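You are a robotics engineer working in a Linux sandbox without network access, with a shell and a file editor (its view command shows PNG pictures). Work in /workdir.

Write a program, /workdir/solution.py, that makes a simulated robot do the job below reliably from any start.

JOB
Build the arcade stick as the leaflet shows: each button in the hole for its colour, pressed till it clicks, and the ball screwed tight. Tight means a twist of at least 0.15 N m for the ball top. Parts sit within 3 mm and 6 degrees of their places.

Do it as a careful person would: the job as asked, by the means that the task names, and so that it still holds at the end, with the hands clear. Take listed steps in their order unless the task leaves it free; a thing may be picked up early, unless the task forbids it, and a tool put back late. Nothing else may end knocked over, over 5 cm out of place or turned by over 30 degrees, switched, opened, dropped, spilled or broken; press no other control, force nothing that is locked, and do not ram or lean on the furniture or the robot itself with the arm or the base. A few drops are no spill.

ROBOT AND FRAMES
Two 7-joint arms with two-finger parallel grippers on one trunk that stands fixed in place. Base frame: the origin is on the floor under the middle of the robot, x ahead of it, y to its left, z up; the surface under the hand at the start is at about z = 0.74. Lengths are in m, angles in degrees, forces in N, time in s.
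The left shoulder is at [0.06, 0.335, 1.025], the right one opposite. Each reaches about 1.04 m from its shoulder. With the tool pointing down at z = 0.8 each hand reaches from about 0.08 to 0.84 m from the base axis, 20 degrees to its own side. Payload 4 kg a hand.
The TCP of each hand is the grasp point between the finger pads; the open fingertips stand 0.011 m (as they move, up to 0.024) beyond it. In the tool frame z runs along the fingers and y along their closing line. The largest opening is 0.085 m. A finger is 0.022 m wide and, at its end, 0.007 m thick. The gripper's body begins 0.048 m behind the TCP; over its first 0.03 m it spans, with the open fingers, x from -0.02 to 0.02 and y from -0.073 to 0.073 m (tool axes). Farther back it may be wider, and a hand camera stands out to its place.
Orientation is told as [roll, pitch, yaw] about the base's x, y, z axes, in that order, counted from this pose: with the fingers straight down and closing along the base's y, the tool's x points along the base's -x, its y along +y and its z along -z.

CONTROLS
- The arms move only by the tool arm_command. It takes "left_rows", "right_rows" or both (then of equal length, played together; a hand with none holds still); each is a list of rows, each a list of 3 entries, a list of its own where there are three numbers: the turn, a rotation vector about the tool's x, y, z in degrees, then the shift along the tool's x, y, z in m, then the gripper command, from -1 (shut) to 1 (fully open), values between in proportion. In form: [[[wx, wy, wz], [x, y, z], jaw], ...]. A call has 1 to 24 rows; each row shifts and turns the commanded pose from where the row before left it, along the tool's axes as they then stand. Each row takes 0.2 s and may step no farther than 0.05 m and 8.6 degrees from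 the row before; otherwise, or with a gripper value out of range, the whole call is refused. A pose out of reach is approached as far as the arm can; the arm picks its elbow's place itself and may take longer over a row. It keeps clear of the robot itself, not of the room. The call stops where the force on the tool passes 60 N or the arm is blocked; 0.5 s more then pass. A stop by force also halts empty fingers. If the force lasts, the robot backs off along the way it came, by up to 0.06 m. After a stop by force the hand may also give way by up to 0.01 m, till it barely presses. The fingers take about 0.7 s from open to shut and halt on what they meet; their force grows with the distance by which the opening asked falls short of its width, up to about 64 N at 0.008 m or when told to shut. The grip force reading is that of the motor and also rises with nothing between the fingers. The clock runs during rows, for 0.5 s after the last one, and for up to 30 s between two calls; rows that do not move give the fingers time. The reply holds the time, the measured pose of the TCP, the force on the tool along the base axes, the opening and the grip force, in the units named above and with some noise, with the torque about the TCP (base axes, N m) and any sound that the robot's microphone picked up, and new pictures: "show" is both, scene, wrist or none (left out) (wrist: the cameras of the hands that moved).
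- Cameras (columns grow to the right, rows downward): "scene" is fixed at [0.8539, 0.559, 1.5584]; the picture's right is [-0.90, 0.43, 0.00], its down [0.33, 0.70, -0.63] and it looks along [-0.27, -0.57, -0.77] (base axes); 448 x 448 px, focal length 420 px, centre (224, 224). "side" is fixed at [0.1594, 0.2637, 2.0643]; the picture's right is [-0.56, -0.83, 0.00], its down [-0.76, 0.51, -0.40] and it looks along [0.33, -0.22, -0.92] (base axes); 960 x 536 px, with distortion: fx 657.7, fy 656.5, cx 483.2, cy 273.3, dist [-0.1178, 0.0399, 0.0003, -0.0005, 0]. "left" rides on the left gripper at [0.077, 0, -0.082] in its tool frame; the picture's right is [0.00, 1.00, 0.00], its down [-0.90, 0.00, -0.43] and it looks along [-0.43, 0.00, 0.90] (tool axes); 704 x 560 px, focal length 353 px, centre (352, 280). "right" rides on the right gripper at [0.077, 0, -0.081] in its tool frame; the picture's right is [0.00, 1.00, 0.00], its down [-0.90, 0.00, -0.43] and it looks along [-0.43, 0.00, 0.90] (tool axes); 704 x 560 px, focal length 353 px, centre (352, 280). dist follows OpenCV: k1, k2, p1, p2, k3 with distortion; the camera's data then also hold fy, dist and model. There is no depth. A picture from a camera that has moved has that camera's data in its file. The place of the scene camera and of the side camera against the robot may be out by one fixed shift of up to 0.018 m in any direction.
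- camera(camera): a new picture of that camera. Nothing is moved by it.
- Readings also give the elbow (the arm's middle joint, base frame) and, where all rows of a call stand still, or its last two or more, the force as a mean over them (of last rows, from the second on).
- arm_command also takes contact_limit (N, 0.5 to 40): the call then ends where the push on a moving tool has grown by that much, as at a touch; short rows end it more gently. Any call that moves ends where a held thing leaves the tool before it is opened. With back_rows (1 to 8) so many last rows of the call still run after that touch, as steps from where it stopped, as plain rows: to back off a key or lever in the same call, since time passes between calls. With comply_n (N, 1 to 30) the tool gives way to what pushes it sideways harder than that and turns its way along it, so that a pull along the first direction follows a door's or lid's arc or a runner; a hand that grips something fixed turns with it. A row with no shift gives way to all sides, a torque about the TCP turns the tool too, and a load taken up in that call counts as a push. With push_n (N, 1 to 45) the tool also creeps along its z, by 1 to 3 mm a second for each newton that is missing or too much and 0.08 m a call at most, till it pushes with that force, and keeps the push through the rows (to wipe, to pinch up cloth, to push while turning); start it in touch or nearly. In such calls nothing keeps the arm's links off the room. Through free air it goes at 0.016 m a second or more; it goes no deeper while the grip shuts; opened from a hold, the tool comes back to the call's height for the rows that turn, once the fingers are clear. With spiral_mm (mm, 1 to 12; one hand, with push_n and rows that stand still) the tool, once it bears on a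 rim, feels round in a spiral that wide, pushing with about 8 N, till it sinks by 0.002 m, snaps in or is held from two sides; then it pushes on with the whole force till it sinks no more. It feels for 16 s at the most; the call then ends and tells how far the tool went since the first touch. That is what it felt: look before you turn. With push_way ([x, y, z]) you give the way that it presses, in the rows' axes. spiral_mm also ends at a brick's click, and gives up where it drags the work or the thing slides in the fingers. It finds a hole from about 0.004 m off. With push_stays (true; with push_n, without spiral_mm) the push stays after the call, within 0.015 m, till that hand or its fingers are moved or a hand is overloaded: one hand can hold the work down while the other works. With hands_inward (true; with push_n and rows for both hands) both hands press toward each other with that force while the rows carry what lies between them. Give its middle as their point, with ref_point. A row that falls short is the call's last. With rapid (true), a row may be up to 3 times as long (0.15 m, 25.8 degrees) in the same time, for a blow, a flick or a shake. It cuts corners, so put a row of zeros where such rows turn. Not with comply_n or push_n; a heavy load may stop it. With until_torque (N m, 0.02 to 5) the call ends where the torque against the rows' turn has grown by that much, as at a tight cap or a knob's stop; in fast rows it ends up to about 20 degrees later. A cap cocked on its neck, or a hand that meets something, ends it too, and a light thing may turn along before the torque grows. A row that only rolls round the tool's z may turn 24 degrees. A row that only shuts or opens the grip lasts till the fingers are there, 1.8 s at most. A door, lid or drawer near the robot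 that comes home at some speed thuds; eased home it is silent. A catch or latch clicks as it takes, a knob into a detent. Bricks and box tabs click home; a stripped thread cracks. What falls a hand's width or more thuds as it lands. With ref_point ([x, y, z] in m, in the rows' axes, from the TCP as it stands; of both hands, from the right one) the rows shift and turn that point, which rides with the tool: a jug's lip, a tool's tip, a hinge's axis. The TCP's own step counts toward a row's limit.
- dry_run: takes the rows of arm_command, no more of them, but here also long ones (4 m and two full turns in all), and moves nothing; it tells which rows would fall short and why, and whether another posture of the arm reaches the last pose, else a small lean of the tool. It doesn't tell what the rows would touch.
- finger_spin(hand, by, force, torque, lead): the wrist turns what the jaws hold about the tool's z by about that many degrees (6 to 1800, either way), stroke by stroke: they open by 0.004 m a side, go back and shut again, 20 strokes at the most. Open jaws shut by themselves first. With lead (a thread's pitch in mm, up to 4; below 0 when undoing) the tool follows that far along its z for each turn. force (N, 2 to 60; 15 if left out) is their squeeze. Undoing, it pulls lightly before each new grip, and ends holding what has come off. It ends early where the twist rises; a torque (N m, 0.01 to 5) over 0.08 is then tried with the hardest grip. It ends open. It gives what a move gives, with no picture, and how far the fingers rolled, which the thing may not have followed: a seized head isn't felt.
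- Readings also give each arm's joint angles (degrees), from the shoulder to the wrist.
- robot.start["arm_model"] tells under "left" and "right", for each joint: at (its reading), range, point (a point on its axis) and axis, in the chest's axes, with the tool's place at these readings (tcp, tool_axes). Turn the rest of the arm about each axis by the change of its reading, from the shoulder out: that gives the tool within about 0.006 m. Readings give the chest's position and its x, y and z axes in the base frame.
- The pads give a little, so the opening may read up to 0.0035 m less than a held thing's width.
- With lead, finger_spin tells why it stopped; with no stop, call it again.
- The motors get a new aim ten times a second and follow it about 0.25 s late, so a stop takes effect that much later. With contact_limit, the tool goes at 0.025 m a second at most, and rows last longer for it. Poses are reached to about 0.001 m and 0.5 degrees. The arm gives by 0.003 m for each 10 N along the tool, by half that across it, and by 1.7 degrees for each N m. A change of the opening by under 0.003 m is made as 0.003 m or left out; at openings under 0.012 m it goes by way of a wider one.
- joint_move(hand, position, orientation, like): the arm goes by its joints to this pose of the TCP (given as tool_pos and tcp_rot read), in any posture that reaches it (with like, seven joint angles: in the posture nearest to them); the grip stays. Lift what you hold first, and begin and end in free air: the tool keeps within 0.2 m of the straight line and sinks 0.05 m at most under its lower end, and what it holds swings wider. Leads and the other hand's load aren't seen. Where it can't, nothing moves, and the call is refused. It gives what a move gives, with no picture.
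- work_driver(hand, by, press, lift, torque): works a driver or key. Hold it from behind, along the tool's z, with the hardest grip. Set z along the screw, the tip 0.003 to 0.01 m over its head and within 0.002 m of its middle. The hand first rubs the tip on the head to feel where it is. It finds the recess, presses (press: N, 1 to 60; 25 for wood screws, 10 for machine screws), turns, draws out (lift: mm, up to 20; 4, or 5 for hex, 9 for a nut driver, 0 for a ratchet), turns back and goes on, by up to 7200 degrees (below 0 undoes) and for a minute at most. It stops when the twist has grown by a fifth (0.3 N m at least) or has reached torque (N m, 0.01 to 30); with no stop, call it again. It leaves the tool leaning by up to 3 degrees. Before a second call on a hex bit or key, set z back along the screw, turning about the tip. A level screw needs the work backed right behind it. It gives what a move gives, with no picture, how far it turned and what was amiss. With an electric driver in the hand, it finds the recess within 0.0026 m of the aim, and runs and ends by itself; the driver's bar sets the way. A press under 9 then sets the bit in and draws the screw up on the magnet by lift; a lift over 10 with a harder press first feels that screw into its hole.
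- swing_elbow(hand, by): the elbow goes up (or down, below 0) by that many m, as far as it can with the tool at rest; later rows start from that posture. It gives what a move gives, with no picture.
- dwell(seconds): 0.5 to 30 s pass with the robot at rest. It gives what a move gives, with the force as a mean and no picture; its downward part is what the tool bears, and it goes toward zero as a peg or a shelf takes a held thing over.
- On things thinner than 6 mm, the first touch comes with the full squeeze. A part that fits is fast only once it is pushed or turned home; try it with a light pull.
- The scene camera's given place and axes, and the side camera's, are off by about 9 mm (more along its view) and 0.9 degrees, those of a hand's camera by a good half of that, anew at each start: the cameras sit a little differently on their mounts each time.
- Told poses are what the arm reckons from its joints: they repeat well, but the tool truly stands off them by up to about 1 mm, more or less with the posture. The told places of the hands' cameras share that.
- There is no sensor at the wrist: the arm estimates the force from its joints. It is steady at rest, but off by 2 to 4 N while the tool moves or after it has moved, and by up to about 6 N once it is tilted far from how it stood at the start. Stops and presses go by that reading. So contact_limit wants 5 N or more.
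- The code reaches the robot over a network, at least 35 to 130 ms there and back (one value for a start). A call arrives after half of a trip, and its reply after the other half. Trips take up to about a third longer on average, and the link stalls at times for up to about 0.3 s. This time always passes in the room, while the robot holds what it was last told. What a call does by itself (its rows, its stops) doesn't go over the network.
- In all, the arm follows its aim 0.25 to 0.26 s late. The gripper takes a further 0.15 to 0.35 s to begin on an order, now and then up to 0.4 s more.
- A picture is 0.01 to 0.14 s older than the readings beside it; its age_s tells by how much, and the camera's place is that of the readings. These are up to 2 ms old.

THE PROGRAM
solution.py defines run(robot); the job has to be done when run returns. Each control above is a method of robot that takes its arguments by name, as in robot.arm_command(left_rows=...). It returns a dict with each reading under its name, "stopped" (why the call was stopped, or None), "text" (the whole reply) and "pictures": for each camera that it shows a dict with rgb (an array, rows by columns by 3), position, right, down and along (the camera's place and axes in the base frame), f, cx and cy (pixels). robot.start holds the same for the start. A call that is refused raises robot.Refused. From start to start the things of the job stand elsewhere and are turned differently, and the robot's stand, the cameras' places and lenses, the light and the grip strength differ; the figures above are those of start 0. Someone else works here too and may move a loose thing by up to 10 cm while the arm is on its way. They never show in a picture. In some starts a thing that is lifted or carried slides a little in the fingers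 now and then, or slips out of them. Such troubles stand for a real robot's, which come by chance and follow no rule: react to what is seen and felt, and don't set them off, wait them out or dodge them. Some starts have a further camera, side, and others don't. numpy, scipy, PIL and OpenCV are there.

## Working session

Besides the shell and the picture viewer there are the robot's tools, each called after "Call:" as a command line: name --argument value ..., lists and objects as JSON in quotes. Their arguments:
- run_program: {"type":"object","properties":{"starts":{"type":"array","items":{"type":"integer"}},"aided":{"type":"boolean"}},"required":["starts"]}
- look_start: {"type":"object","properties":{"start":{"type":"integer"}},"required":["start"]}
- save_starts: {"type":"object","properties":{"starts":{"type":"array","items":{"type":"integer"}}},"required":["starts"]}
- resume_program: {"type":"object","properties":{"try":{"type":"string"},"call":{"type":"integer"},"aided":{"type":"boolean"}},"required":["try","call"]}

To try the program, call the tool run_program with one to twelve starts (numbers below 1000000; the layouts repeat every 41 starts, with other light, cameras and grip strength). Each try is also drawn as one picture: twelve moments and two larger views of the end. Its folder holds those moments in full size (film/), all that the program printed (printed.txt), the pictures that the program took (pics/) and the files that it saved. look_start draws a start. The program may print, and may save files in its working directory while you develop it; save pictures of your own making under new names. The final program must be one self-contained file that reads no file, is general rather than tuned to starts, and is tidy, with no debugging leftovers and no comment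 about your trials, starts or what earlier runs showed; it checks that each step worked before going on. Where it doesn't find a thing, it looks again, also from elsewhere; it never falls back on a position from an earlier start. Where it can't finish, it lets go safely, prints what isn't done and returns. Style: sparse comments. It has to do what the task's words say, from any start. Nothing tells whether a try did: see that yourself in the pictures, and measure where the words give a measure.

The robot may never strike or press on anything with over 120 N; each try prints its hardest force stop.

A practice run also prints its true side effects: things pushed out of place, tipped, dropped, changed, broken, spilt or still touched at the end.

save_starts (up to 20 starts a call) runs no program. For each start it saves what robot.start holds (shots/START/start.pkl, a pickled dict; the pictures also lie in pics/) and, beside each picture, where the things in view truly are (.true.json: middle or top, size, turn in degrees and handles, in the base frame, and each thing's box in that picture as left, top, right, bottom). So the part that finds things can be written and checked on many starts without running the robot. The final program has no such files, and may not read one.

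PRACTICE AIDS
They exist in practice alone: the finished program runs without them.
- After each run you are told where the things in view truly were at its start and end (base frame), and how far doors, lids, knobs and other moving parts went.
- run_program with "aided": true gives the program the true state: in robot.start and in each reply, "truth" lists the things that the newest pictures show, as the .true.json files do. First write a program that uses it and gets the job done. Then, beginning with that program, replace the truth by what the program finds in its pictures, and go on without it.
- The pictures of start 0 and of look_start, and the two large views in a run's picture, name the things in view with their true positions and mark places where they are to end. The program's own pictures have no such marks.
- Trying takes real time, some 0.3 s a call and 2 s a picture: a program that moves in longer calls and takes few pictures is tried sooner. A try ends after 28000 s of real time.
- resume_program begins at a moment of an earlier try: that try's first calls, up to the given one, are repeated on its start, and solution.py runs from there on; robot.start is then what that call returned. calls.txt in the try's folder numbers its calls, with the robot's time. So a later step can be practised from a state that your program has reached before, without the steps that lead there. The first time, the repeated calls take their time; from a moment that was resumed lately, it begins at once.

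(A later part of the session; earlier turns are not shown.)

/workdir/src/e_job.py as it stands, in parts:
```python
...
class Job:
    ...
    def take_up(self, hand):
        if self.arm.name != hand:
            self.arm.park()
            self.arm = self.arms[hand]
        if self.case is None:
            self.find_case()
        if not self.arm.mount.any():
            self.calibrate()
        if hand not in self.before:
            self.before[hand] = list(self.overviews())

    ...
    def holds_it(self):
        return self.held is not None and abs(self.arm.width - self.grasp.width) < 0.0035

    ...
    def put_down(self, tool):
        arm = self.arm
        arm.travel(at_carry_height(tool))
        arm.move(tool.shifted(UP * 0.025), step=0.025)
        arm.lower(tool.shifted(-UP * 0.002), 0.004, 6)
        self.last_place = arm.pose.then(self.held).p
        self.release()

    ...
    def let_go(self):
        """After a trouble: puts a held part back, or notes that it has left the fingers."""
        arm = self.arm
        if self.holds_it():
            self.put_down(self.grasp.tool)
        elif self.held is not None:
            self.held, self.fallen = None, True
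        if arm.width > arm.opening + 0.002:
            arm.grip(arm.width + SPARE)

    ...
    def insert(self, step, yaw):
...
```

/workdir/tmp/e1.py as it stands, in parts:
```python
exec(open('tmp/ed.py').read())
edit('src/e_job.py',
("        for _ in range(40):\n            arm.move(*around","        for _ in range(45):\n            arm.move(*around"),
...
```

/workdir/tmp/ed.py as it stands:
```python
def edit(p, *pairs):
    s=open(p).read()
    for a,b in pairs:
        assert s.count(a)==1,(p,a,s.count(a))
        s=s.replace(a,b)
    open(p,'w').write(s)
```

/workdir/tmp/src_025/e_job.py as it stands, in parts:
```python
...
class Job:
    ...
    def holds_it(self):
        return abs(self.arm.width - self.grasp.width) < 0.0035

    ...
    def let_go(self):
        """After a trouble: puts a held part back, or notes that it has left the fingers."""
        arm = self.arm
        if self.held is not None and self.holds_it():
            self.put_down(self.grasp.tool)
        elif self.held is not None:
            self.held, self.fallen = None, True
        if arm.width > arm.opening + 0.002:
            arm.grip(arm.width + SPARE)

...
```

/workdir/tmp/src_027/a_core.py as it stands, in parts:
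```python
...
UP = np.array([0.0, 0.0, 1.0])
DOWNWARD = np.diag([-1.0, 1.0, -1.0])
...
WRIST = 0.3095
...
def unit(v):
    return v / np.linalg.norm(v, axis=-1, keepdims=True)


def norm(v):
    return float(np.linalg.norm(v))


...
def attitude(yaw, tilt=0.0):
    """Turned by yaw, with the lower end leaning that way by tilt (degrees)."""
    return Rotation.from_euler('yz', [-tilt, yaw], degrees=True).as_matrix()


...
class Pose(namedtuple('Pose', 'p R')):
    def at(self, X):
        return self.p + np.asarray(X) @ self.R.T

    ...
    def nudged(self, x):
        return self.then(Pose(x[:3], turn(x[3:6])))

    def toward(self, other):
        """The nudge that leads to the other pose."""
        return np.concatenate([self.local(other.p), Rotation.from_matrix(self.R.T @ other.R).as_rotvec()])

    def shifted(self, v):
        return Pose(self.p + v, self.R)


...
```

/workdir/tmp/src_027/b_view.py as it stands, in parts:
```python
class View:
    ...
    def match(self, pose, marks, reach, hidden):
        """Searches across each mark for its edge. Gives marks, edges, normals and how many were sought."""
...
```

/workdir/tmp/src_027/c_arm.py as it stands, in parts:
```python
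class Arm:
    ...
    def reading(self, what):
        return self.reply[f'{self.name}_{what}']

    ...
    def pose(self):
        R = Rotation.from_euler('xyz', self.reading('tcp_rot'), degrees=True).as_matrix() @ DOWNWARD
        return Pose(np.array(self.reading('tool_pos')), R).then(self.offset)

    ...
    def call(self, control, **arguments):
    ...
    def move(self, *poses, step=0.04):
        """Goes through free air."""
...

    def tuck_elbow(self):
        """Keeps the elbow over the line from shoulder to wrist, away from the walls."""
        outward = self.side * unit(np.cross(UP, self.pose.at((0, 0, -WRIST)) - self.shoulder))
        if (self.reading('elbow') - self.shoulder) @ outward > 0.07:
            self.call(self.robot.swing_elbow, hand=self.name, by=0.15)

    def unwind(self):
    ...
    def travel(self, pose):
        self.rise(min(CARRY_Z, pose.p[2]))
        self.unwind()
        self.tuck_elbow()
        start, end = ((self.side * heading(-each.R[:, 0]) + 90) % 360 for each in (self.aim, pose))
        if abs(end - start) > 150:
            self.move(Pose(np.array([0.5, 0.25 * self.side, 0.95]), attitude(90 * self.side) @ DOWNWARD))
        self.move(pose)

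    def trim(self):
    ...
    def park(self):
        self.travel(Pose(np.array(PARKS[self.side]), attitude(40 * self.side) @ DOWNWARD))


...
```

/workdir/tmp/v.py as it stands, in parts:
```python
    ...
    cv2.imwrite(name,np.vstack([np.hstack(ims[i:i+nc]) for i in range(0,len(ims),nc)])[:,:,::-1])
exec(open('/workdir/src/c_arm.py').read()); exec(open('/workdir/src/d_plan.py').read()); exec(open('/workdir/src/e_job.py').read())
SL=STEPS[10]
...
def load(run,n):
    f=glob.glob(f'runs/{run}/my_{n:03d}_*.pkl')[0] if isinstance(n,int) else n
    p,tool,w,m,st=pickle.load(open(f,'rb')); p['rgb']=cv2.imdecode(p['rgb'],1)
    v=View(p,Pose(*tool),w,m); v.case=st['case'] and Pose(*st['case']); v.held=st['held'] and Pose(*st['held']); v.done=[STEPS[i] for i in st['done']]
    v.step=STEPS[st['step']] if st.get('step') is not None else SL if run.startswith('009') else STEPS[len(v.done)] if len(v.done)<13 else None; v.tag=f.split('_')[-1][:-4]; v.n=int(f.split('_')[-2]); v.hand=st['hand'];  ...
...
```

```bash
cd /workdir && for r in 008_start7 014_start5 016_start17 022_start5 023_start23 023_start27 023_start30 025_start38 025_start52 025_start53 027_start108 027_start63 027_start66; do echo == $r; grep "leant\|blocked" runs/$r/my_calls.txt | python -c "
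import sys,re
for l in list(sys.stdin)[:3]:
    m=re.match(r'(\d+) (\S+) (\w) (\[.*?\]) (\[.*?\]) e (\[.*?\]) F (\[.*?\]) (\[.*?\]) w (\S+) (\S+) (\[.*?\]) (\[.*?\]) ?(.*)',l)
    g=m.groups(); print(g[0],g[2],g[3],g[4],g[10],g[11],re.sub(r'stops so far: \d+|the commanded pose is now the measured one|stopped in row','',g[12])[:170])
"; done
```

```text
== 008_start7
126 r [0.6583, -0.3529, 0.82] [-0.4, -0.7, -16.5] [-26.9, 65.4, -60.9, 68.6, 56.1, 74.7, 132.8] [0.395, -0.5101, 1.2049] ['the right upper arm leant on something, up to 42 N', 'hardest press of base, trunk or arm so far: 42 N']
127 r [0.6573, -0.3593, 0.8759] [-0.1, 0.0, -17.0] [-27.3, 61.9, -63.7, 64.6, 53.3, 81.4, 135.3] [0.383, -0.5071, 1.2281] ['the right upper arm leant on something, up to 54 N', 'hardest press of base, trunk or arm so far: 52 N']
== 014_start5
1 r [0.4775, -0.2604, 1.0641] [-0.1, -0.1, 0.0] [-19.8, 20.5, -42.0, 83.6, 13.8, 81.1, 157.5] [0.1929, -0.385, 1.4199] ['right hand out of reach, approached as far as the arm can: row 1', 'the right upper arm leant on something, up to 6 N']
== 016_start17
288 r [0.7374, 0.1575, 0.8313] [0.9, -30.0, 15.6] [33.4, 69.0, -22.9, 38.6, 41.4, 50.3, 138.8] [0.391, -0.119, 1.1781] ['heard: snap', '', ' 2 (right hand): the arm was blocked; ']
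== 022_start5
1 r [0.4775, -0.2604, 1.0641] [-0.1, -0.1, 0.0] [-19.8, 20.5, -42.0, 83.6, 13.8, 81.1, 157.5] [0.1929, -0.385, 1.4199] ['right hand out of reach, approached as far as the arm can: row 1', 'the right upper arm leant on something, up to 6 N']
== 023_start23
199 r [0.5221, 0.243, 0.9091] [13.5, 7.9, -86.1] [57.6, 55.7, 13.1, 44.8, -6.6, 65.3, 43.4] [0.251, -0.039, 1.2609] [', the hardest at 76 N', ' 8 (left hand): the arm was blocked (hand on the other arm); ']
228 r [0.5198, 0.3219, 0.9127] [16.7, 13.4, -85.3] [58.1, 62.8, 6.3, 30.1, -0.7, 66.5, 36.6] [0.2621, -0.015, 1.2171] ['the right wrist leant on something, up to 15 N', ', the hardest at 76 N', ' 9 (right hand): the force on the tool passed its limit at 60 N (the readings are from after 
== 023_start27
214 r [0.4408, -0.2311, 0.8929] [2.3, 43.3, -45.9] [-28.8, 50.5, -38.8, 87.7, -5.4, 76.7, 130.0] [0.339, -0.4911, 1.2952] ['the right upper arm leant on something, up to 53 N', 'hardest press of base, trunk or arm so far: 51 N', '', ' 11 (right hand): the arm was blocked; ']
248 r [0.4413, -0.2258, 0.8945] [2.5, 44.7, -45.8] [-25.0, 49.1, -32.0, 87.1, -10.8, 78.2, 134.6] [0.344, -0.469, 1.3028] ['the right upper arm leant on something, up to 74 N', 'hardest press of base, trunk or arm so far: 73 N', '', ' 11 (right hand): the arm was blocked (upper arm on someth
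== 023_start30
526 l [0.5141, -0.2835, 0.9068] [-20.1, 8.0, 72.4] [53.5, 56.0, -7.2, 46.6, 14.8, 57.7, 44.0] [0.272, 0.053, 1.2609] [', the hardest at 78 N', ' 7 (right hand): the arm was blocked (hand on the other arm); ']
551 l [0.5448, -0.283, 0.9168] [-8.4, 15.8, 107.2] [55.4, 62.5, 12.8, 29.1, -9.8, 71.3, 22.2] [0.2771, 0.0261, 1.2179] [', the hardest at 78 N', ' 1 (right hand): the arm was blocked (hand on the other arm); ']
== 025_start38
294 r [0.7429, 0.1193, 0.8306] [0.7, -25.9, 13.4] [32.9, 67.7, -14.0, 37.8, 27.7, 53.0, 145.4] [0.389, -0.1231, 1.1859] ['heard: snap', '', ' 2 (right hand): the arm was blocked; ']
== 025_start52
179 r [0.7166, 0.0555, 0.8308] [0.8, -17.6, 10.8] [29.9, 62.7, -8.5, 44.9, 16.0, 56.7, 151.3] [0.3869, -0.1488, 1.2179] ['heard: snap', '', ' 2 (right hand): the arm was blocked; ']
303 r [0.6909, 0.1581, 0.8309] [0.4, -21.7, 17.7] [36.1, 67.4, -17.0, 37.2, 27.8, 58.0, 146.6] [0.3768, -0.106, 1.1881] ['heard: snap', '', ' 2 (right hand): the arm was blocked; ']
356 r [0.7538, 0.0581, 0.831] [0.3, -21.9, 9.5] [27.4, 66.7, -17.1, 38.9, 28.2, 57.0, 146.3] [0.405, -0.157, 1.1929] ['heard: snap', '', ' 2 (right hand): the arm was blocked; ']
== 025_start53
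180 r [0.7628, 0.1244, 0.8306] [0.7, -30.2, 12.5] [32.7, 68.8, -15.9, 37.6, 33.9, 49.4, 141.0] [0.3929, -0.123, 1.1779] ['heard: snap', '', ' 2 (right hand): the arm was blocked; ']
== 027_start108
229 r [0.7815, -0.0208, 0.8307] [0.8, -21.8, 3.0] [22.6, 64.2, -11.0, 43.5, 21.7, 53.7, 147.5] [0.4109, -0.1891, 1.209] ['heard: snap', '', ' 2 (right hand): the arm was blocked; ']
== 027_start63
301 r [0.7494, 0.1176, 0.8308] [0.6, -30.1, 12.8] [35.2, 65.2, -6.2, 44.4, 24.0, 44.6, 143.2] [0.3751, -0.115, 1.202] ['heard: snap', '', ' 2 (right hand): the arm was blocked; ']
== 027_start66
140 r [0.5143, -0.322, 1.0144] [0.3, -0.4, -20.5] [-24.8, 26.1, -39.2, 85.0, 16.7, 74.4, 143.6] [0.222, -0.412, 1.4042] ['the right upper arm leant on something, up to 29 N', '', ' 6 (right hand): the arm was blocked (upper arm on something outside); ']
```

```bash
cd /workdir && python - <<'E'
import cv2,numpy as np,os,json
ims=[]
for s in (25,5):
    for c in ('side','scene'):
        f=f'shots/{s}/pics/000_{c}.png'
        if os.path.exists(f):
            im=cv2.imread(f); im=cv2.resize(im,None,fx=450/im.shape[0],fy=450/im.shape[0]); ims.append(im); print(s,c,im.shape,json.load(open(f[:-3]+'json'))['position'])
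W=1300
rows=[];cur=[]
for im in ims:
    if sum(i.shape[1] for i in cur)+im.shape[1]>W: rows.append(cur);cur=[]
    cur.append(im)
rows.append(cur)
out=np.zeros((450*len(rows),W,3),np.uint8)
for r,row in enumerate(rows):
    x=0
    for im in row: out[450*r:450*r+im.shape[0],x:x+im.shape[1]]=im[:450]; x+=im.shape[1]
cv2.imwrite('tmp/a.png',out)
import pickle
for s in (5,25):
    d=pickle.load(open(f'shots/{s}/start.pkl','rb')); print(s,d['right_elbow'],d['right_joint angles'],d['right_tool_pos'])
E
head -3 runs/022_start5/my_calls.txt | cut -c1-500
```

```text
25 side (450, 806, 3) [0.8031, 0.0218, 1.7585]
25 scene (450, 450, 3) [0.468, 0.6827, 1.5374]
5 side (450, 806, 3) [0.4367, -0.062, 1.7529]
5 scene (450, 450, 3) [0.8153, 0.8083, 1.3497]
5 [0.2448, -0.4721, 1.3749] [-35.0, 34.5, -78.0, 83.1, 33.7, 89.0, 138.7] [0.4777, -0.2604, 1.0639]
25 [0.188, -0.3831, 1.4221] [-19.7, 19.8, -40.6, 84.3, 12.9, 80.7, 158.7] [0.4746, -0.264, 1.0632]
1 2.1 r [0.4775, -0.2604, 1.0641] [-0.1, -0.1, 0.0] e [-0.2  0.   0.2] F [0.1, 0.8, -1.7] [-0.12, -0.03, -0.03] w 0.0851 0.0 [-19.8, 20.5, -42.0, 83.6, 13.8, 81.1, 157.5] [0.1929, -0.385, 1.4199] ['right hand out of reach, approached as far as the arm can: row 1', 'the right upper arm leant on something, up to 6 N']
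2 3.6 r [0.4498, -0.3408, 1.0] [-0.1, -0.1, -30.2] e [-0.18 -0.79  0.03] F [0.7, 0.4, -0.3] [-0.04, 0.07, 0.01] w 0.0851 0.1 [-27.8, 17.0, -34.0, 98.5, 10.3, 67.5, 140.9] [0.1629, -0.392, 1.4282] []
3 5.9 l [0.4832, 0.2484, 0.9978] [0.0, 0.0, 0.1] e [-0.2 -0.2  0. ] F [-0.1, 0.3, 0.2] [0.0, 0.06, -0.06] w 0.0851 0.0 [-9.5, 21.9, -28.7, 91.4, 11.0, 69.5, 158.6] [0.2108, 0.361, 1.4163] ['left hand out of reach, approached as far as the arm can: row 1']
```

View /workdir/tmp/a.png

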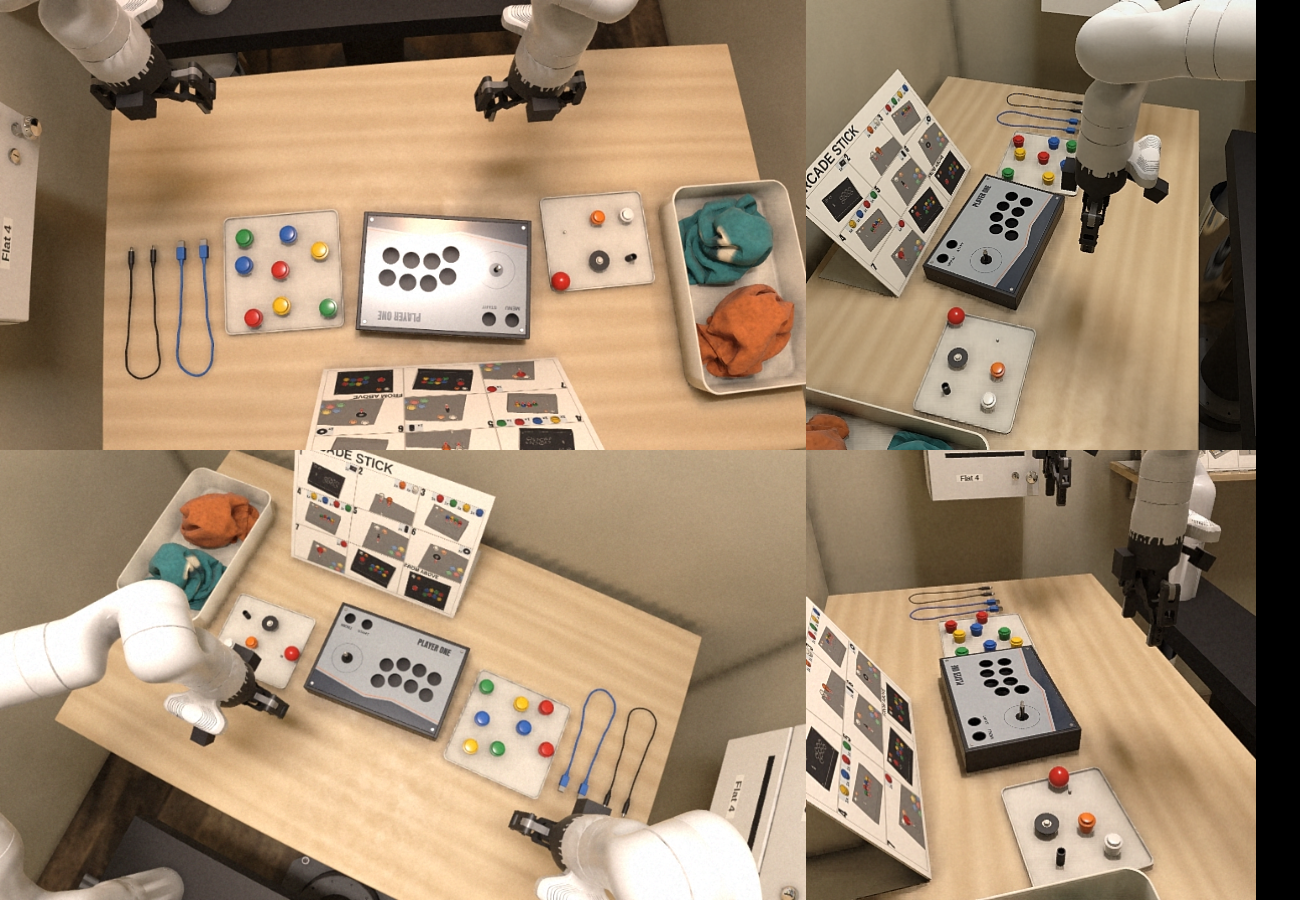

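```bash
cd /workdir && cp solution.py tmp/solution_027.py && cat > solution.py <<'E'
def run(robot):
    for pos, ori in (([0.55, 0.2, 1.15], [-95, 0, -40]), ([0.7, 0.05, 1.25], [-100, 0, -60])):
        try:
            r = robot.joint_move(hand='left', position=pos, orientation=ori)
            robot.dwell(seconds=1)
            robot.camera(camera='left')
            print(r['left_tool_pos'], r['stopped'])
        except robot.Refused as e:
            print(e)
E
```

```text
(no output)
```

Call:
run_program --starts '[25,5]'

```text
start 25: the program ran to its end; ended at 0 s after 2 calls; force stops 0; side effects: none; picture: runs/028_start25/film.png
truly, at the start (base frame, m): arcade stick middle [0.7, 0.106, 0.785], turned -98.0 degrees; shaft sleeve middle [0.695, 0.455, 0.757], turned 90.0 degrees; dust washer middle [0.695, 0.395, 0.757], turned 90.0 degrees; arcade button middle [0.651, -0.257, 0.758], turned -171.0 degrees; arcade button middle [0.635, -0.116, 0.758], turned 123.0 degrees; arcade button middle [0.74, -0.106, 0.758], turned -70.0 degrees; arcade button middle [0.748, -0.242, 0.758], turned 18.0 degrees; arcade button middle [0.6, -0.255, 0.758], turned 90.0 degrees; arcade button middle [0.665, -0.19, 0.758], turned 90.0 degrees; arcade button middle [0.6, -0.173, 0.758], turned 88.0 degrees; arcade button middle [0.73, -0.19, 0.758], turned 90.0 degrees; small arcade button middle [0.615, 0.458, 0.758], turned 90.0 degrees; small arcade button middle [0.615, 0.402, 0.758], turned 90.0 degrees; ball top middle [0.727, 0.316, 0.761], turned -40.0 degrees; bottom letter boxes door middle [0.597, -0.506, 1.07], turned to 0.0 degrees (shut 0.0, open 105.0); lever parts tray middle [0.655, 0.4, 0.75], turned -90.0 degrees
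truly, at the end (base frame, m): arcade stick middle [0.7, 0.106, 0.785], turned -98.0 degrees; shaft sleeve middle [0.695, 0.455, 0.757], turned 90.0 degrees; dust washer middle [0.695, 0.395, 0.757], turned 90.0 degrees; arcade button middle [0.651, -0.257, 0.758], turned -171.0 degrees; arcade button middle [0.635, -0.116, 0.758], turned 123.0 degrees; arcade button middle [0.74, -0.106, 0.758], turned -70.0 degrees; arcade button middle [0.748, -0.242, 0.758], turned 18.0 degrees; arcade button middle [0.6, -0.255, 0.758], turned 90.0 degrees; arcade button middle [0.665, -0.19, 0.758], turned 90.0 degrees; arcade button middle [0.6, -0.173, 0.758], turned 88.0 degrees; arcade button middle [0.73, -0.19, 0.758], turned 90.0 degrees; small arcade button middle [0.615, 0.458, 0.758], turned 90.0 degrees; small arcade button middle [0.615, 0.402, 0.758], turned 90.0 degrees; ball top middle [0.727, 0.316, 0.761], turned -40.0 degrees; bottom letter boxes door middle [0.597, -0.506, 1.07], turned to 0.0 degrees (shut 0.0, open 105.0); lever parts tray middle [0.655, 0.4, 0.75], turned -90.0 degrees
truly, parts that move: bottom letter boxes door turns from 0 (shut) to 105 (open) degrees: 0 at the start, 0 to 0 on the way, 0 at the end
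it found no way there; nothing moved
it found no way there; nothing moved

start 5: the program ran to its end; ended at 0 s after 2 calls; force stops 0; side effects: none; picture: runs/028_start5/film.png
truly, at the start (base frame, m): arcade stick middle [0.676, 0.102, 0.785], turned -87.0 degrees; shaft sleeve middle [0.665, 0.458, 0.757], turned 94.0 degrees; dust washer middle [0.669, 0.398, 0.757], turned 94.0 degrees; arcade button middle [0.684, -0.214, 0.758], turned 86.0 degrees; arcade button middle [0.6, -0.125, 0.758], turned 90.0 degrees; arcade button middle [0.734, -0.107, 0.758], turned -42.0 degrees; arcade button middle [0.66, -0.275, 0.758], turned 149.0 degrees; arcade button middle [0.619, -0.179, 0.758], turned 131.0 degrees; arcade button middle [0.745, -0.243, 0.758], turned -88.0 degrees; arcade button middle [0.665, -0.125, 0.758], turned 90.0 degrees; arcade button middle [0.73, -0.19, 0.758], turned 90.0 degrees; small arcade button middle [0.585, 0.455, 0.758], turned 94.0 degrees; small arcade button middle [0.61, 0.411, 0.758], turned 94.0 degrees; ball top middle [0.625, 0.315, 0.761], turned 38.0 degrees; bottom letter boxes door middle [0.597, -0.506, 1.07], turned to 0.0 degrees (shut 0.0, open 105.0); lever parts tray middle [0.628, 0.4, 0.75], turned -86.0 degrees
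truly, at the end (base frame, m): arcade stick middle [0.676, 0.102, 0.785], turned -87.0 degrees; shaft sleeve middle [0.665, 0.458, 0.757], turned 94.0 degrees; dust washer middle [0.669, 0.398, 0.757], turned 94.0 degrees; arcade button middle [0.684, -0.214, 0.758], turned 86.0 degrees; arcade button middle [0.6, -0.125, 0.758], turned 90.0 degrees; arcade button middle [0.734, -0.107, 0.758], turned -42.0 degrees; arcade button middle [0.66, -0.275, 0.758], turned 149.0 degrees; arcade button middle [0.619, -0.179, 0.758], turned 131.0 degrees; arcade button middle [0.745, -0.243, 0.758], turned -88.0 degrees; arcade button middle [0.665, -0.125, 0.758], turned 90.0 degrees; arcade button middle [0.73, -0.19, 0.758], turned 90.0 degrees; small arcade button middle [0.585, 0.455, 0.758], turned 94.0 degrees; small arcade button middle [0.61, 0.411, 0.758], turned 94.0 degrees; ball top middle [0.625, 0.315, 0.761], turned 38.0 degrees; bottom letter boxes door middle [0.597, -0.506, 1.07], turned to 0.0 degrees (shut 0.0, open 105.0); lever parts tray middle [0.628, 0.4, 0.75], turned -86.0 degrees
truly, parts that move: bottom letter boxes door turns from 0 (shut) to 105 (open) degrees: 0 at the start, 0 to 0 on the way, 0 at the end
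it found no way there; nothing moved
it found no way there; nothing moved
```

```bash
cd /workdir && cat > solution.py <<'E'
def run(robot):
    n = 0
    for pos in ([0.45, 0.0, 1.1], [0.5, 0.1, 1.05], [0.55, 0.0, 1.2]):
        for ori in ([-85, 0, -10], [-85, 0, 0], [-80, 0, 15], [-70, 0, 0], [-90, 0, 30]):
            try:
                r = robot.joint_move(hand='left', position=pos, orientation=ori)
            except robot.Refused as e:
                continue
            robot.dwell(seconds=1)
            robot.camera(camera='left')
            for k in range(2):
                robot.arm_command(left_rows=[[[0, 0, -22.5], [0, 0, 0], 1]] * 4 + [[[0, 0, 0], [0, 0, 0], 1]] * 2)
                robot.camera(camera='left')
            print(pos, ori, r['left_tool_pos'], r['stopped'])
            return
E
```

```text
(no output)
```

Call:
run_program --starts '[25]'

```text
start 25: the program ran to its end; ended at 21 s after 7 calls; force stops 0; side effects: none; picture: runs/029_start25/film.png
truly, at the start (base frame, m): arcade stick middle [0.7, 0.106, 0.785], turned -98.0 degrees; shaft sleeve middle [0.695, 0.455, 0.757], turned 90.0 degrees; dust washer middle [0.695, 0.395, 0.757], turned 90.0 degrees; arcade button middle [0.651, -0.257, 0.758], turned -171.0 degrees; arcade button middle [0.635, -0.116, 0.758], turned 123.0 degrees; arcade button middle [0.74, -0.106, 0.758], turned -70.0 degrees; arcade button middle [0.748, -0.242, 0.758], turned 18.0 degrees; arcade button middle [0.6, -0.255, 0.758], turned 90.0 degrees; arcade button middle [0.665, -0.19, 0.758], turned 90.0 degrees; arcade button middle [0.6, -0.173, 0.758], turned 88.0 degrees; arcade button middle [0.73, -0.19, 0.758], turned 90.0 degrees; small arcade button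 middle [0.615, 0.458, 0.758], turned 90.0 degrees; small arcade button middle [0.615, 0.402, 0.758], turned 90.0 degrees; ball top middle [0.727, 0.316, 0.761], turned -40.0 degrees; bottom letter boxes door middle [0.597, -0.506, 1.07], turned to 0.0 degrees (shut 0.0, open 105.0); lever parts tray middle [0.655, 0.4, 0.75], turned -90.0 degrees
truly, at the end (base frame, m): arcade stick middle [0.7, 0.106, 0.785], turned -98.0 degrees; shaft sleeve middle [0.695, 0.455, 0.757], turned 90.0 degrees; dust washer middle [0.695, 0.395, 0.757], turned 90.0 degrees; arcade button middle [0.651, -0.257, 0.758], turned -171.0 degrees; arcade button middle [0.635, -0.116, 0.758], turned 123.0 degrees; arcade button middle [0.74, -0.106, 0.758], turned -70.0 degrees; arcade button middle [0.748, -0.242, 0.758], turned 18.0 degrees; arcade button middle [0.6, -0.255, 0.758], turned 90.0 degrees; arcade button middle [0.665, -0.19, 0.758], turned 90.0 degrees; arcade button middle [0.6, -0.173, 0.758], turned 88.0 degrees; arcade button middle [0.73, -0.19, 0.758], turned 90.0 degrees; small arcade button middle [0.615, 0.458, 0.758], turned 90.0 degrees; small arcade button middle [0.615, 0.402, 0.758], turned 90.0 degrees; ball top middle [0.727, 0.316, 0.761], turned -40.0 degrees; bottom letter boxes door middle [0.597, -0.506, 1.07], turned to 0.0 degrees (shut 0.0, open 105.0); network plug middle [0.616, -0.338, 0.746], turned 90.0 degrees
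truly, parts that move: bottom letter boxes door turns from 0 (shut) to 105 (open) degrees: 0 at the start, 0 to 0 on the way, 0 at the end
[0.45, 0.0, 1.1] [-85, 0, -10] [0.4502, 0.0006, 1.1001] None
```

```bash
cd /workdir && python - <<'E'
import cv2,glob,numpy as np,json
fs=sorted(glob.glob('runs/029_start25/pics/*_left.png'))[1:]
print(fs)
for f in fs:
    d=json.load(open(f[:-3]+'json')); print({k:d[k] for k in ('position','right','down','along')})
ims=[cv2.resize(cv2.imread(f),None,fx=.75,fy=.75) for f in fs]
if ims: cv2.imwrite('tmp/a.png',np.hstack(ims))
E
```

```text
['runs/029_start25/pics/004_left.png', 'runs/029_start25/pics/006_left.png', 'runs/029_start25/pics/009_left.png']
{'position': [0.3876, 0.095, 1.1075], 'right': [0.0177, 0.0899, -0.9958], 'down': [0.964, 0.263, 0.0408], 'along': [0.2656, -0.9606, -0.082]}
{'position': [0.4103, 0.086, 1.1631], 'right': [-0.7078, 0.1871, -0.6812], 'down': [0.6931, 0.3711, -0.6181], 'along': [0.1371, -0.9096, -0.3923]}
{'position': [0.41, 0.0852, 1.1634], 'right': [-0.7116, 0.1858, -0.6775], 'down': [0.689, 0.373, -0.6213], 'along': [0.1374, -0.909, -0.3935]}
```

View /workdir/tmp/a.png

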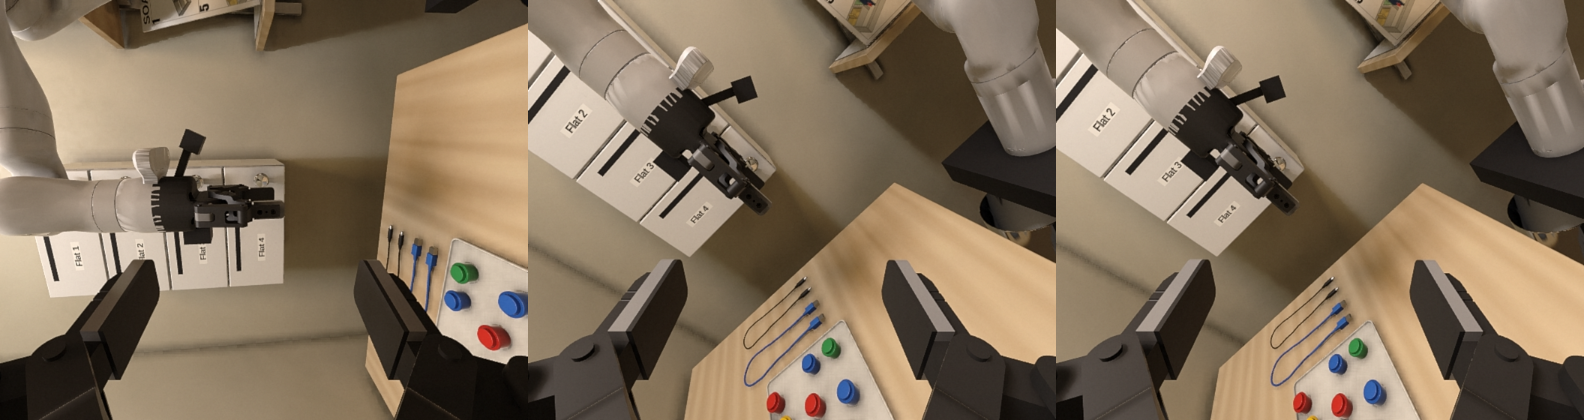

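```bash
cd /workdir && cat > tmp/elb.py <<'E'
import re,glob,sys,numpy as np,collections
rows=collections.defaultdict(list)
for pat in sys.argv[1:]:
  for f in glob.glob(f'runs/{pat}*/my_calls.txt'):
    for l in open(f):
        m=re.match(r'(\d+) (\S+) r (\[.*?\]) (\[.*?\]) e (\[.*?\]) F (\[.*?\]) (\[.*?\]) w (\S+) (\S+) (\[.*?\]) (\[.*?\]) ?(.*)',l)
        if not m: continue
        g=m.groups(); p=np.array(eval(g[2])); e=np.array(eval(g[10]))
        shelf=np.hypot(max(0,e[0]-0.18),e[1]+0.49); shelf=np.hypot(shelf,max(0,1.37-e[2]))
        box=np.hypot(max(0,0.42-e[0]),e[1]+0.49)
        rows[(tuple((np.round(p/0.04)*0.04).round(2)),int(g[0])<=2)].append((min(shelf,box),e,f.split('/')[1],g[0],eval(g[9])))
for k,v in sorted(rows.items(),key=lambda kv:min(x[0] for x in kv[1]))[:22]:
    b=min(v,key=lambda x:x[0]); print([float(x) for x in k[0]],k[1],len(v),'min %.3f med %.3f'%(b[0],np.median([x[0] for x in v])),b[1],b[2],b[3],b[4][:4])
E
python tmp/elb.py 025 027; python - <<'E'
import pickle,json,glob,numpy as np
for s in range(40):
    d=pickle.load(open(f'/workdir/shots/{s}/start.pkl','rb'))
    y=None
    for f in glob.glob(f'/workdir/shots/{s}/pics/*.true.json'):
        t=json.load(open(f)); t=t if isinstance(t,list) else t['things']
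        for x in t:
            if 'letter' in x['name']: y=x['centre']
    if d['right_elbow'][1]<-0.40 or (y and y[1]>-0.51): print(s,d['right_elbow'],d['right_tool_pos'],d['right_joint angles'][:4],y)
E
```

```text
[0.36, -0.2, 0.88] False 3 min 0.079 med 0.079 [ 0.243  -0.442   1.3871] 027_start62 239 [-28.9, 31.4, -66.9, 117.6]
[0.52, -0.36, 1.0] True 1 min 0.084 med 0.084 [ 0.2291 -0.422   1.399 ] 025_start34 1 [-26.4, 27.8, -37.8, 84.6]
[0.52, -0.32, 1.0] False 2 min 0.089 med 0.098 [ 0.222  -0.412   1.4042] 027_start66 140 [-24.8, 26.1, -39.2, 85.0]
[0.48, -0.36, 1.04] False 23 min 0.089 med 0.101 [ 0.1929 -0.4022  1.418 ] 027_start65 132 [-25.9, 21.5, -33.5, 88.6]
[0.4, -0.36, 1.0] True 23 min 0.100 med 0.120 [ 0.133  -0.3899  1.4351] 025_start70 2 [-35.2, 13.5, -36.8, 103.2]
[0.44, -0.28, 1.08] True 2 min 0.102 med 0.103 [ 0.156  -0.3879  1.43  ] 027_start73 1 [-27.7, 16.0, -43.8, 82.7]
[0.48, -0.36, 1.0] False 3 min 0.105 med 0.137 [ 0.1919 -0.3861  1.4209] 027_start64 129 [-20.5, 20.2, -25.2, 88.8]
[0.68, -0.36, 0.8] False 36 min 0.107 med 0.127 [ 0.414  -0.3829  1.2469] 027_start72 348 [-7.6, 58.3, -7.8, 61.8]
[0.72, -0.36, 0.8] False 12 min 0.109 med 0.131 [ 0.417  -0.3811  1.242 ] 027_start64 364 [-7.2, 59.2, -17.4, 56.9]
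[0.44, -0.36, 1.0] True 1 min 0.109 med 0.109 [ 0.1339 -0.381   1.436 ] 025_start37 1 [-30.4, 12.7, -30.8, 103.0]
[0.56, -0.36, 0.8] False 24 min 0.111 med 0.133 [ 0.354  -0.4009  1.317 ] 027_start73 284 [-12.5, 46.2, -12.5, 91.0]
[0.68, -0.36, 0.88] False 18 min 0.112 med 0.132 [ 0.3869 -0.383   1.285 ] 027_start72 342 [-8.2, 52.0, -9.5, 55.7]
[0.44, -0.2, 1.04] False 18 min 0.112 med 0.142 [ 0.185  -0.3781  1.4239] 025_start38 627 [-17.8, 19.1, -45.7, 94.7]
[0.72, -0.36, 0.88] False 6 min 0.113 med 0.133 [ 0.399  -0.3789  1.269 ] 027_start64 365 [-7.3, 54.9, -18.5, 51.6]
[0.44, -0.24, 1.04] False 9 min 0.113 med 0.160 [ 0.1809 -0.3769  1.4251] 025_start37 137 [-18.0, 18.5, -45.6, 95.1]
[0.48, -0.24, 1.04] True 5 min 0.115 med 0.128 [ 0.2048 -0.3782  1.4169] 025_start36 1 [-15.7, 21.7, -37.9, 87.3]
[0.48, -0.28, 1.04] True 1 min 0.116 med 0.116 [ 0.1691 -0.3738  1.429 ] 025_start52 1 [-18.8, 16.6, -32.9, 90.0]
[0.68, -0.32, 0.8] False 30 min 0.119 med 0.139 [ 0.4068 -0.3722  1.2599] 027_start74 408 [-5.9, 56.3, -17.2, 68.6]
[0.44, -0.28, 1.04] True 1 min 0.120 med 0.120 [ 0.1661 -0.37    1.4299] 027_start72 1 [-17.4, 16.0, -30.4, 90.6]
[0.4, -0.2, 1.12] True 1 min 0.120 med 0.120 [ 0.1439 -0.3699  1.4349] 025_start70 1 [-20.4, 13.4, -50.9, 85.9]
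[0.6, -0.36, 0.8] False 30 min 0.120 med 0.160 [ 0.3762 -0.378   1.2979] 027_start72 388 [-7.6, 49.6, -8.9, 82.0]
[0.76, -0.36, 0.8] False 18 min 0.121 med 0.127 [ 0.448  -0.3691  1.1819] 025_start34 235 [-5.0, 68.3, -10.4, 38.9]
0 [0.157, -0.4179, 1.4249] [0.403, -0.2224, 1.1016] [-38.0, 18.9, -75.4, 88.1] [0.547, -0.556, 1.07]
1 [0.1738, -0.4172, 1.4199] [0.4091, -0.2089, 1.0864] [-33.4, 20.7, -73.1, 88.9] [0.547, -0.556, 1.07]
2 [0.183, -0.4289, 1.4151] [0.4607, -0.288, 1.0598] [-35.5, 22.7, -60.1, 87.5] [0.647, -0.606, 1.07]
3 [0.2231, -0.527, 1.3591] [0.4482, -0.3079, 1.039] [-47.9, 38.3, -89.3, 92.7] [0.547, -0.606, 1.07]
5 [0.2448, -0.4721, 1.3749] [0.4777, -0.2604, 1.0639] [-35.0, 34.5, -78.0, 83.1] [0.597, -0.506, 1.07]
6 [0.258, -0.4351, 1.381] [0.4942, -0.2279, 1.0461] [-25.6, 32.9, -66.5, 81.7] [0.547, -0.506, 1.07]
7 [0.2179, -0.5251, 1.3631] [0.4474, -0.3092, 1.0477] [-48.3, 37.3, -89.3, 91.8] [0.547, -0.606, 1.07]
9 [0.2549, -0.423, 1.386] [0.4964, -0.2218, 1.0555] [-23.3, 31.7, -63.6, 79.6] [0.597, -0.556, 1.07]
10 [0.2511, -0.4499, 1.38] [0.485, -0.2447, 1.0304] [-29.9, 33.1, -68.9, 86.1] [0.597, -0.556, 1.07]
11 [0.234, -0.4698, 1.3821] [0.4735, -0.268, 1.0488] [-36.4, 32.8, -75.2, 86.4] [0.597, -0.556, 1.07]
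12 [0.2589, -0.4068, 1.3881] [0.4998, -0.2132, 1.0177] [-18.9, 31.2, -55.3, 83.8] [0.647, -0.506, 1.07]
13 [0.2492, -0.4051, 1.393] [0.4964, -0.2219, 1.0143] [-19.3, 29.6, -52.8, 85.5] None
14 [0.2569, -0.406, 1.3889] [0.5002, -0.2132, 1.028] [-19.0, 30.8, -55.8, 82.4] None
15 [0.2029, -0.5061, 1.38] [0.4677, -0.3358, 1.0559] [-48.2, 33.4, -79.8, 87.2] [0.547, -0.606, 1.07]
16 [0.2411, -0.4608, 1.382] [0.4782, -0.2579, 1.0331] [-33.4, 32.8, -71.4, 87.4] None
17 [0.1779, -0.3601, 1.4279] [0.4258, -0.1726, 1.0656] [-11.0, 17.4, -46.0, 87.8] [0.647, -0.506, 1.07]
18 [0.2171, -0.461, 1.3929] [0.4962, -0.3166, 1.0747] [-37.2, 29.8, -65.4, 78.9] [0.597, -0.556, 1.07]
19 [0.2151, -0.491, 1.3811] [0.4581, -0.2919, 1.072] [-43.4, 32.9, -82.7, 86.0] [0.597, -0.656, 1.07]
20 [0.245, -0.4591, 1.38] [0.4815, -0.2525, 1.0432] [-32.4, 33.2, -72.3, 85.3] [0.547, -0.556, 1.07]
21 [0.1741, -0.4161, 1.4207] [0.41, -0.2086, 1.0947] [-33.3, 20.6, -73.3, 87.5] None
22 [0.254, -0.4351, 1.3832] [0.4926, -0.2301, 1.0599] [-26.1, 32.3, -67.5, 80.0] [0.597, -0.506, 1.07]
23 [0.1609, -0.4199, 1.4239] [0.4029, -0.2214, 1.0874] [-37.7, 19.5, -74.9, 90.2] [0.597, -0.606, 1.07]
24 [0.229, -0.4481, 1.3919] [0.4782, -0.2572, 1.0752] [-32.4, 30.1, -70.5, 81.2] [0.597, -0.606, 1.07]
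25 [0.188, -0.3831, 1.4221] [0.4746, -0.264, 1.0632] [-19.7, 19.8, -40.6, 84.3] [0.597, -0.506, 1.07]
26 [0.1959, -0.4651, 1.399] [0.459, -0.2927, 1.1047] [-41.8, 27.9, -76.8, 80.7] [0.647, -0.606, 1.07]
27 [0.179, -0.357, 1.4281] [0.4279, -0.1686, 1.0825] [-9.6, 17.4, -45.3, 84.5] [0.547, -0.506, 1.07]
28 [0.1949, -0.4259, 1.412] [0.4675, -0.2767, 1.0548] [-32.5, 23.9, -59.0, 86.9] [0.647, -0.556, 1.07]
29 [0.2421, -0.4289, 1.391] [0.4869, -0.2422, 1.019] [-26.3, 30.3, -60.4, 87.2] [0.647, -0.556, 1.07]
30 [0.2148, -0.514, 1.3698] [0.4502, -0.3051, 1.0574] [-47.2, 35.8, -87.6, 89.8] [0.547, -0.606, 1.07]
31 [0.204, -0.4769, 1.3919] [0.4589, -0.292, 1.0905] [-42.6, 30.1, -79.6, 83.0] [0.547, -0.606, 1.07]
32 [0.1978, -0.5199, 1.374] [0.4396, -0.3201, 1.07] [-51.3, 34.7, -90.1, 89.8] [0.547, -0.606, 1.07]
33 [0.249, -0.4869, 1.367] [0.4724, -0.2685, 1.0217] [-37.4, 36.5, -78.2, 90.3] [0.597, -0.556, 1.07]
34 [0.2539, -0.5061, 1.354] [0.5227, -0.3472, 1.002] [-40.1, 39.3, -68.8, 84.1] [0.597, -0.606, 1.07]
35 [0.21, -0.4139, 1.4091] [0.4727, -0.2679, 1.0058] [-26.8, 24.8, -51.1, 92.6] [0.647, -0.556, 1.07]
36 [0.246, -0.4541, 1.3811] [0.4827, -0.2491, 1.0307] [-31.3, 32.9, -69.8, 86.8] [0.547, -0.556, 1.07]
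38 [0.1831, -0.328, 1.4269] [0.4366, -0.1428, 1.1025] [3.8, 17.5, -32.0, 78.0] [0.597, -0.506, 1.07]
```

```bash
cd /workdir && cat tmp/ed.py && python - <<'E'
import sys; sys.path.insert(0,'tmp')
from ed import edit
edit('src/e_job.py',
("return self.held is not None and abs(self.arm.width - self.grasp.width) < 0.0035","return abs(self.arm.width - self.grasp.width) < 0.0035"),
("""        if self.holds_it():
            self.put_down(self.grasp.tool)""","""        if self.held is not None and self.holds_it():
            self.put_down(self.grasp.tool)"""),
("""        if self.arm.name != hand:
            self.arm.park()
""","""        if self.case is None and not self.before:
            self.arm.leave_wall()
        if self.arm.name != hand:
            self.arm.park()
"""))
edit('src/c_arm.py',
('''    def tuck_elbow(self):
        """Keeps the elbow over the line from shoulder to wrist, away from the walls."""
        outward = self.side * unit(np.cross(UP, self.pose.at((0, 0, -WRIST)) - self.shoulder))
        if (self.reading('elbow') - self.shoulder) @ outward > 0.07:
            self.call(self.robot.swing_elbow, hand=self.name, by=0.15)
''','''    def leave_wall(self):
        self.move(self.aim.shifted((0, -self.side * max(0, self.side * self.aim.p[1] - 0.18), 0)))

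    def move_tucked(self, pose):
        """First swings the elbow in over the line from shoulder to wrist, away from what hangs on the wall."""
        for _ in range(3):
            if self.reading('joint angles')[2] < -24:
                self.call(self.robot.swing_elbow, hand=self.name, by=0.15)
        self.move(pose)
'''),
('''        self.tuck_elbow()
''',''),
('''            self.move(Pose(np.array([0.5, 0.25 * self.side, 0.95]), attitude(90 * self.side) @ DOWNWARD))
        self.move(pose)
''','''            self.move_tucked(Pose(np.array([0.5, 0.25 * self.side, 0.95]), attitude(90 * self.side) @ DOWNWARD))
        if norm((pose.p - self.shoulder)[:2]) < 0.47:
            self.move_tucked(self.aim.nudged(0.6 * self.aim.toward(pose)))
        self.move_tucked(pose)
'''))
import pickle
print(min((pickle.load(open(f'shots/{s}/start.pkl','rb'))['left_tool_pos'][1],s) for s in range(40)))
E
sed -n 120,200p src/dev.py; cat src/resume.py
```

```text
def edit(p, *pairs):
    s=open(p).read()
    for a,b in pairs:
        assert s.count(a)==1,(p,a,s.count(a))
        s=s.replace(a,b)
    open(p,'w').write(s)
(0.0491, 3)
        raise Trouble('dropped on purpose')
    job.insert = slipping




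class Dropped(Exception):
    pass


def dev_redrops(job, n):
    """The white button falls n times on the way from its first place to its hole."""
    STEPS[:] = [DEV['steps'][k] for k in RESUME['only']]
    rng = np.random.default_rng(int(job.arms['left'].pose.p[0] * 1e4) + RESUME['seed'])
    insert, whole, standing, state = job.insert, job.complete, job.standing_parts, {'left': n}
    def all_standing(view):
        short = list(STEPS)
        STEPS[:] = job.done + [s for s in DEV['steps'] if s not in job.done]
        try:
            return standing(view)
        finally:
            STEPS[:] = short
    def slipping(step, yaw):
        if step.colour != 'white' or not state['left']:
            return insert(step, yaw)
        state['left'] -= 1
        arm = job.arm
        first = state.setdefault('first', arm.aim)
        if arm.name == 'left':
            arm.travel(first)
        share = max(0.0, rng.uniform(-0.4, 1.0))
        goal = at_carry_height(job.holding(step, yaw, 0))
        rows = arm.rows_to(arm.aim.nudged(arm.aim.toward(goal) * share).shifted(rng.uniform(-0.003, 0.003, 3)), 0.04)
        rows += arm.rows_to(arm.aim, 0.04) * (share < 0.3)
        opening = arm.opening
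        for row in rows[-3:]:
            row[2] = 1.0
        arm.call(arm.robot.arm_command, **{arm.name + '_rows': rows})
        arm.grip(opening)
        note('DROP', share, arm.pose.p, arm.sounds)
        raise Dropped
    def go_on(step):
        while True:
            try:
                if not whole(step):
                    note('FAILED', named(step)); STEPS.remove(step)
                return True
            except Dropped:
                pass
    job.insert, job.complete, job.standing_parts = slipping, go_on, all_standing
RESUME = None
```

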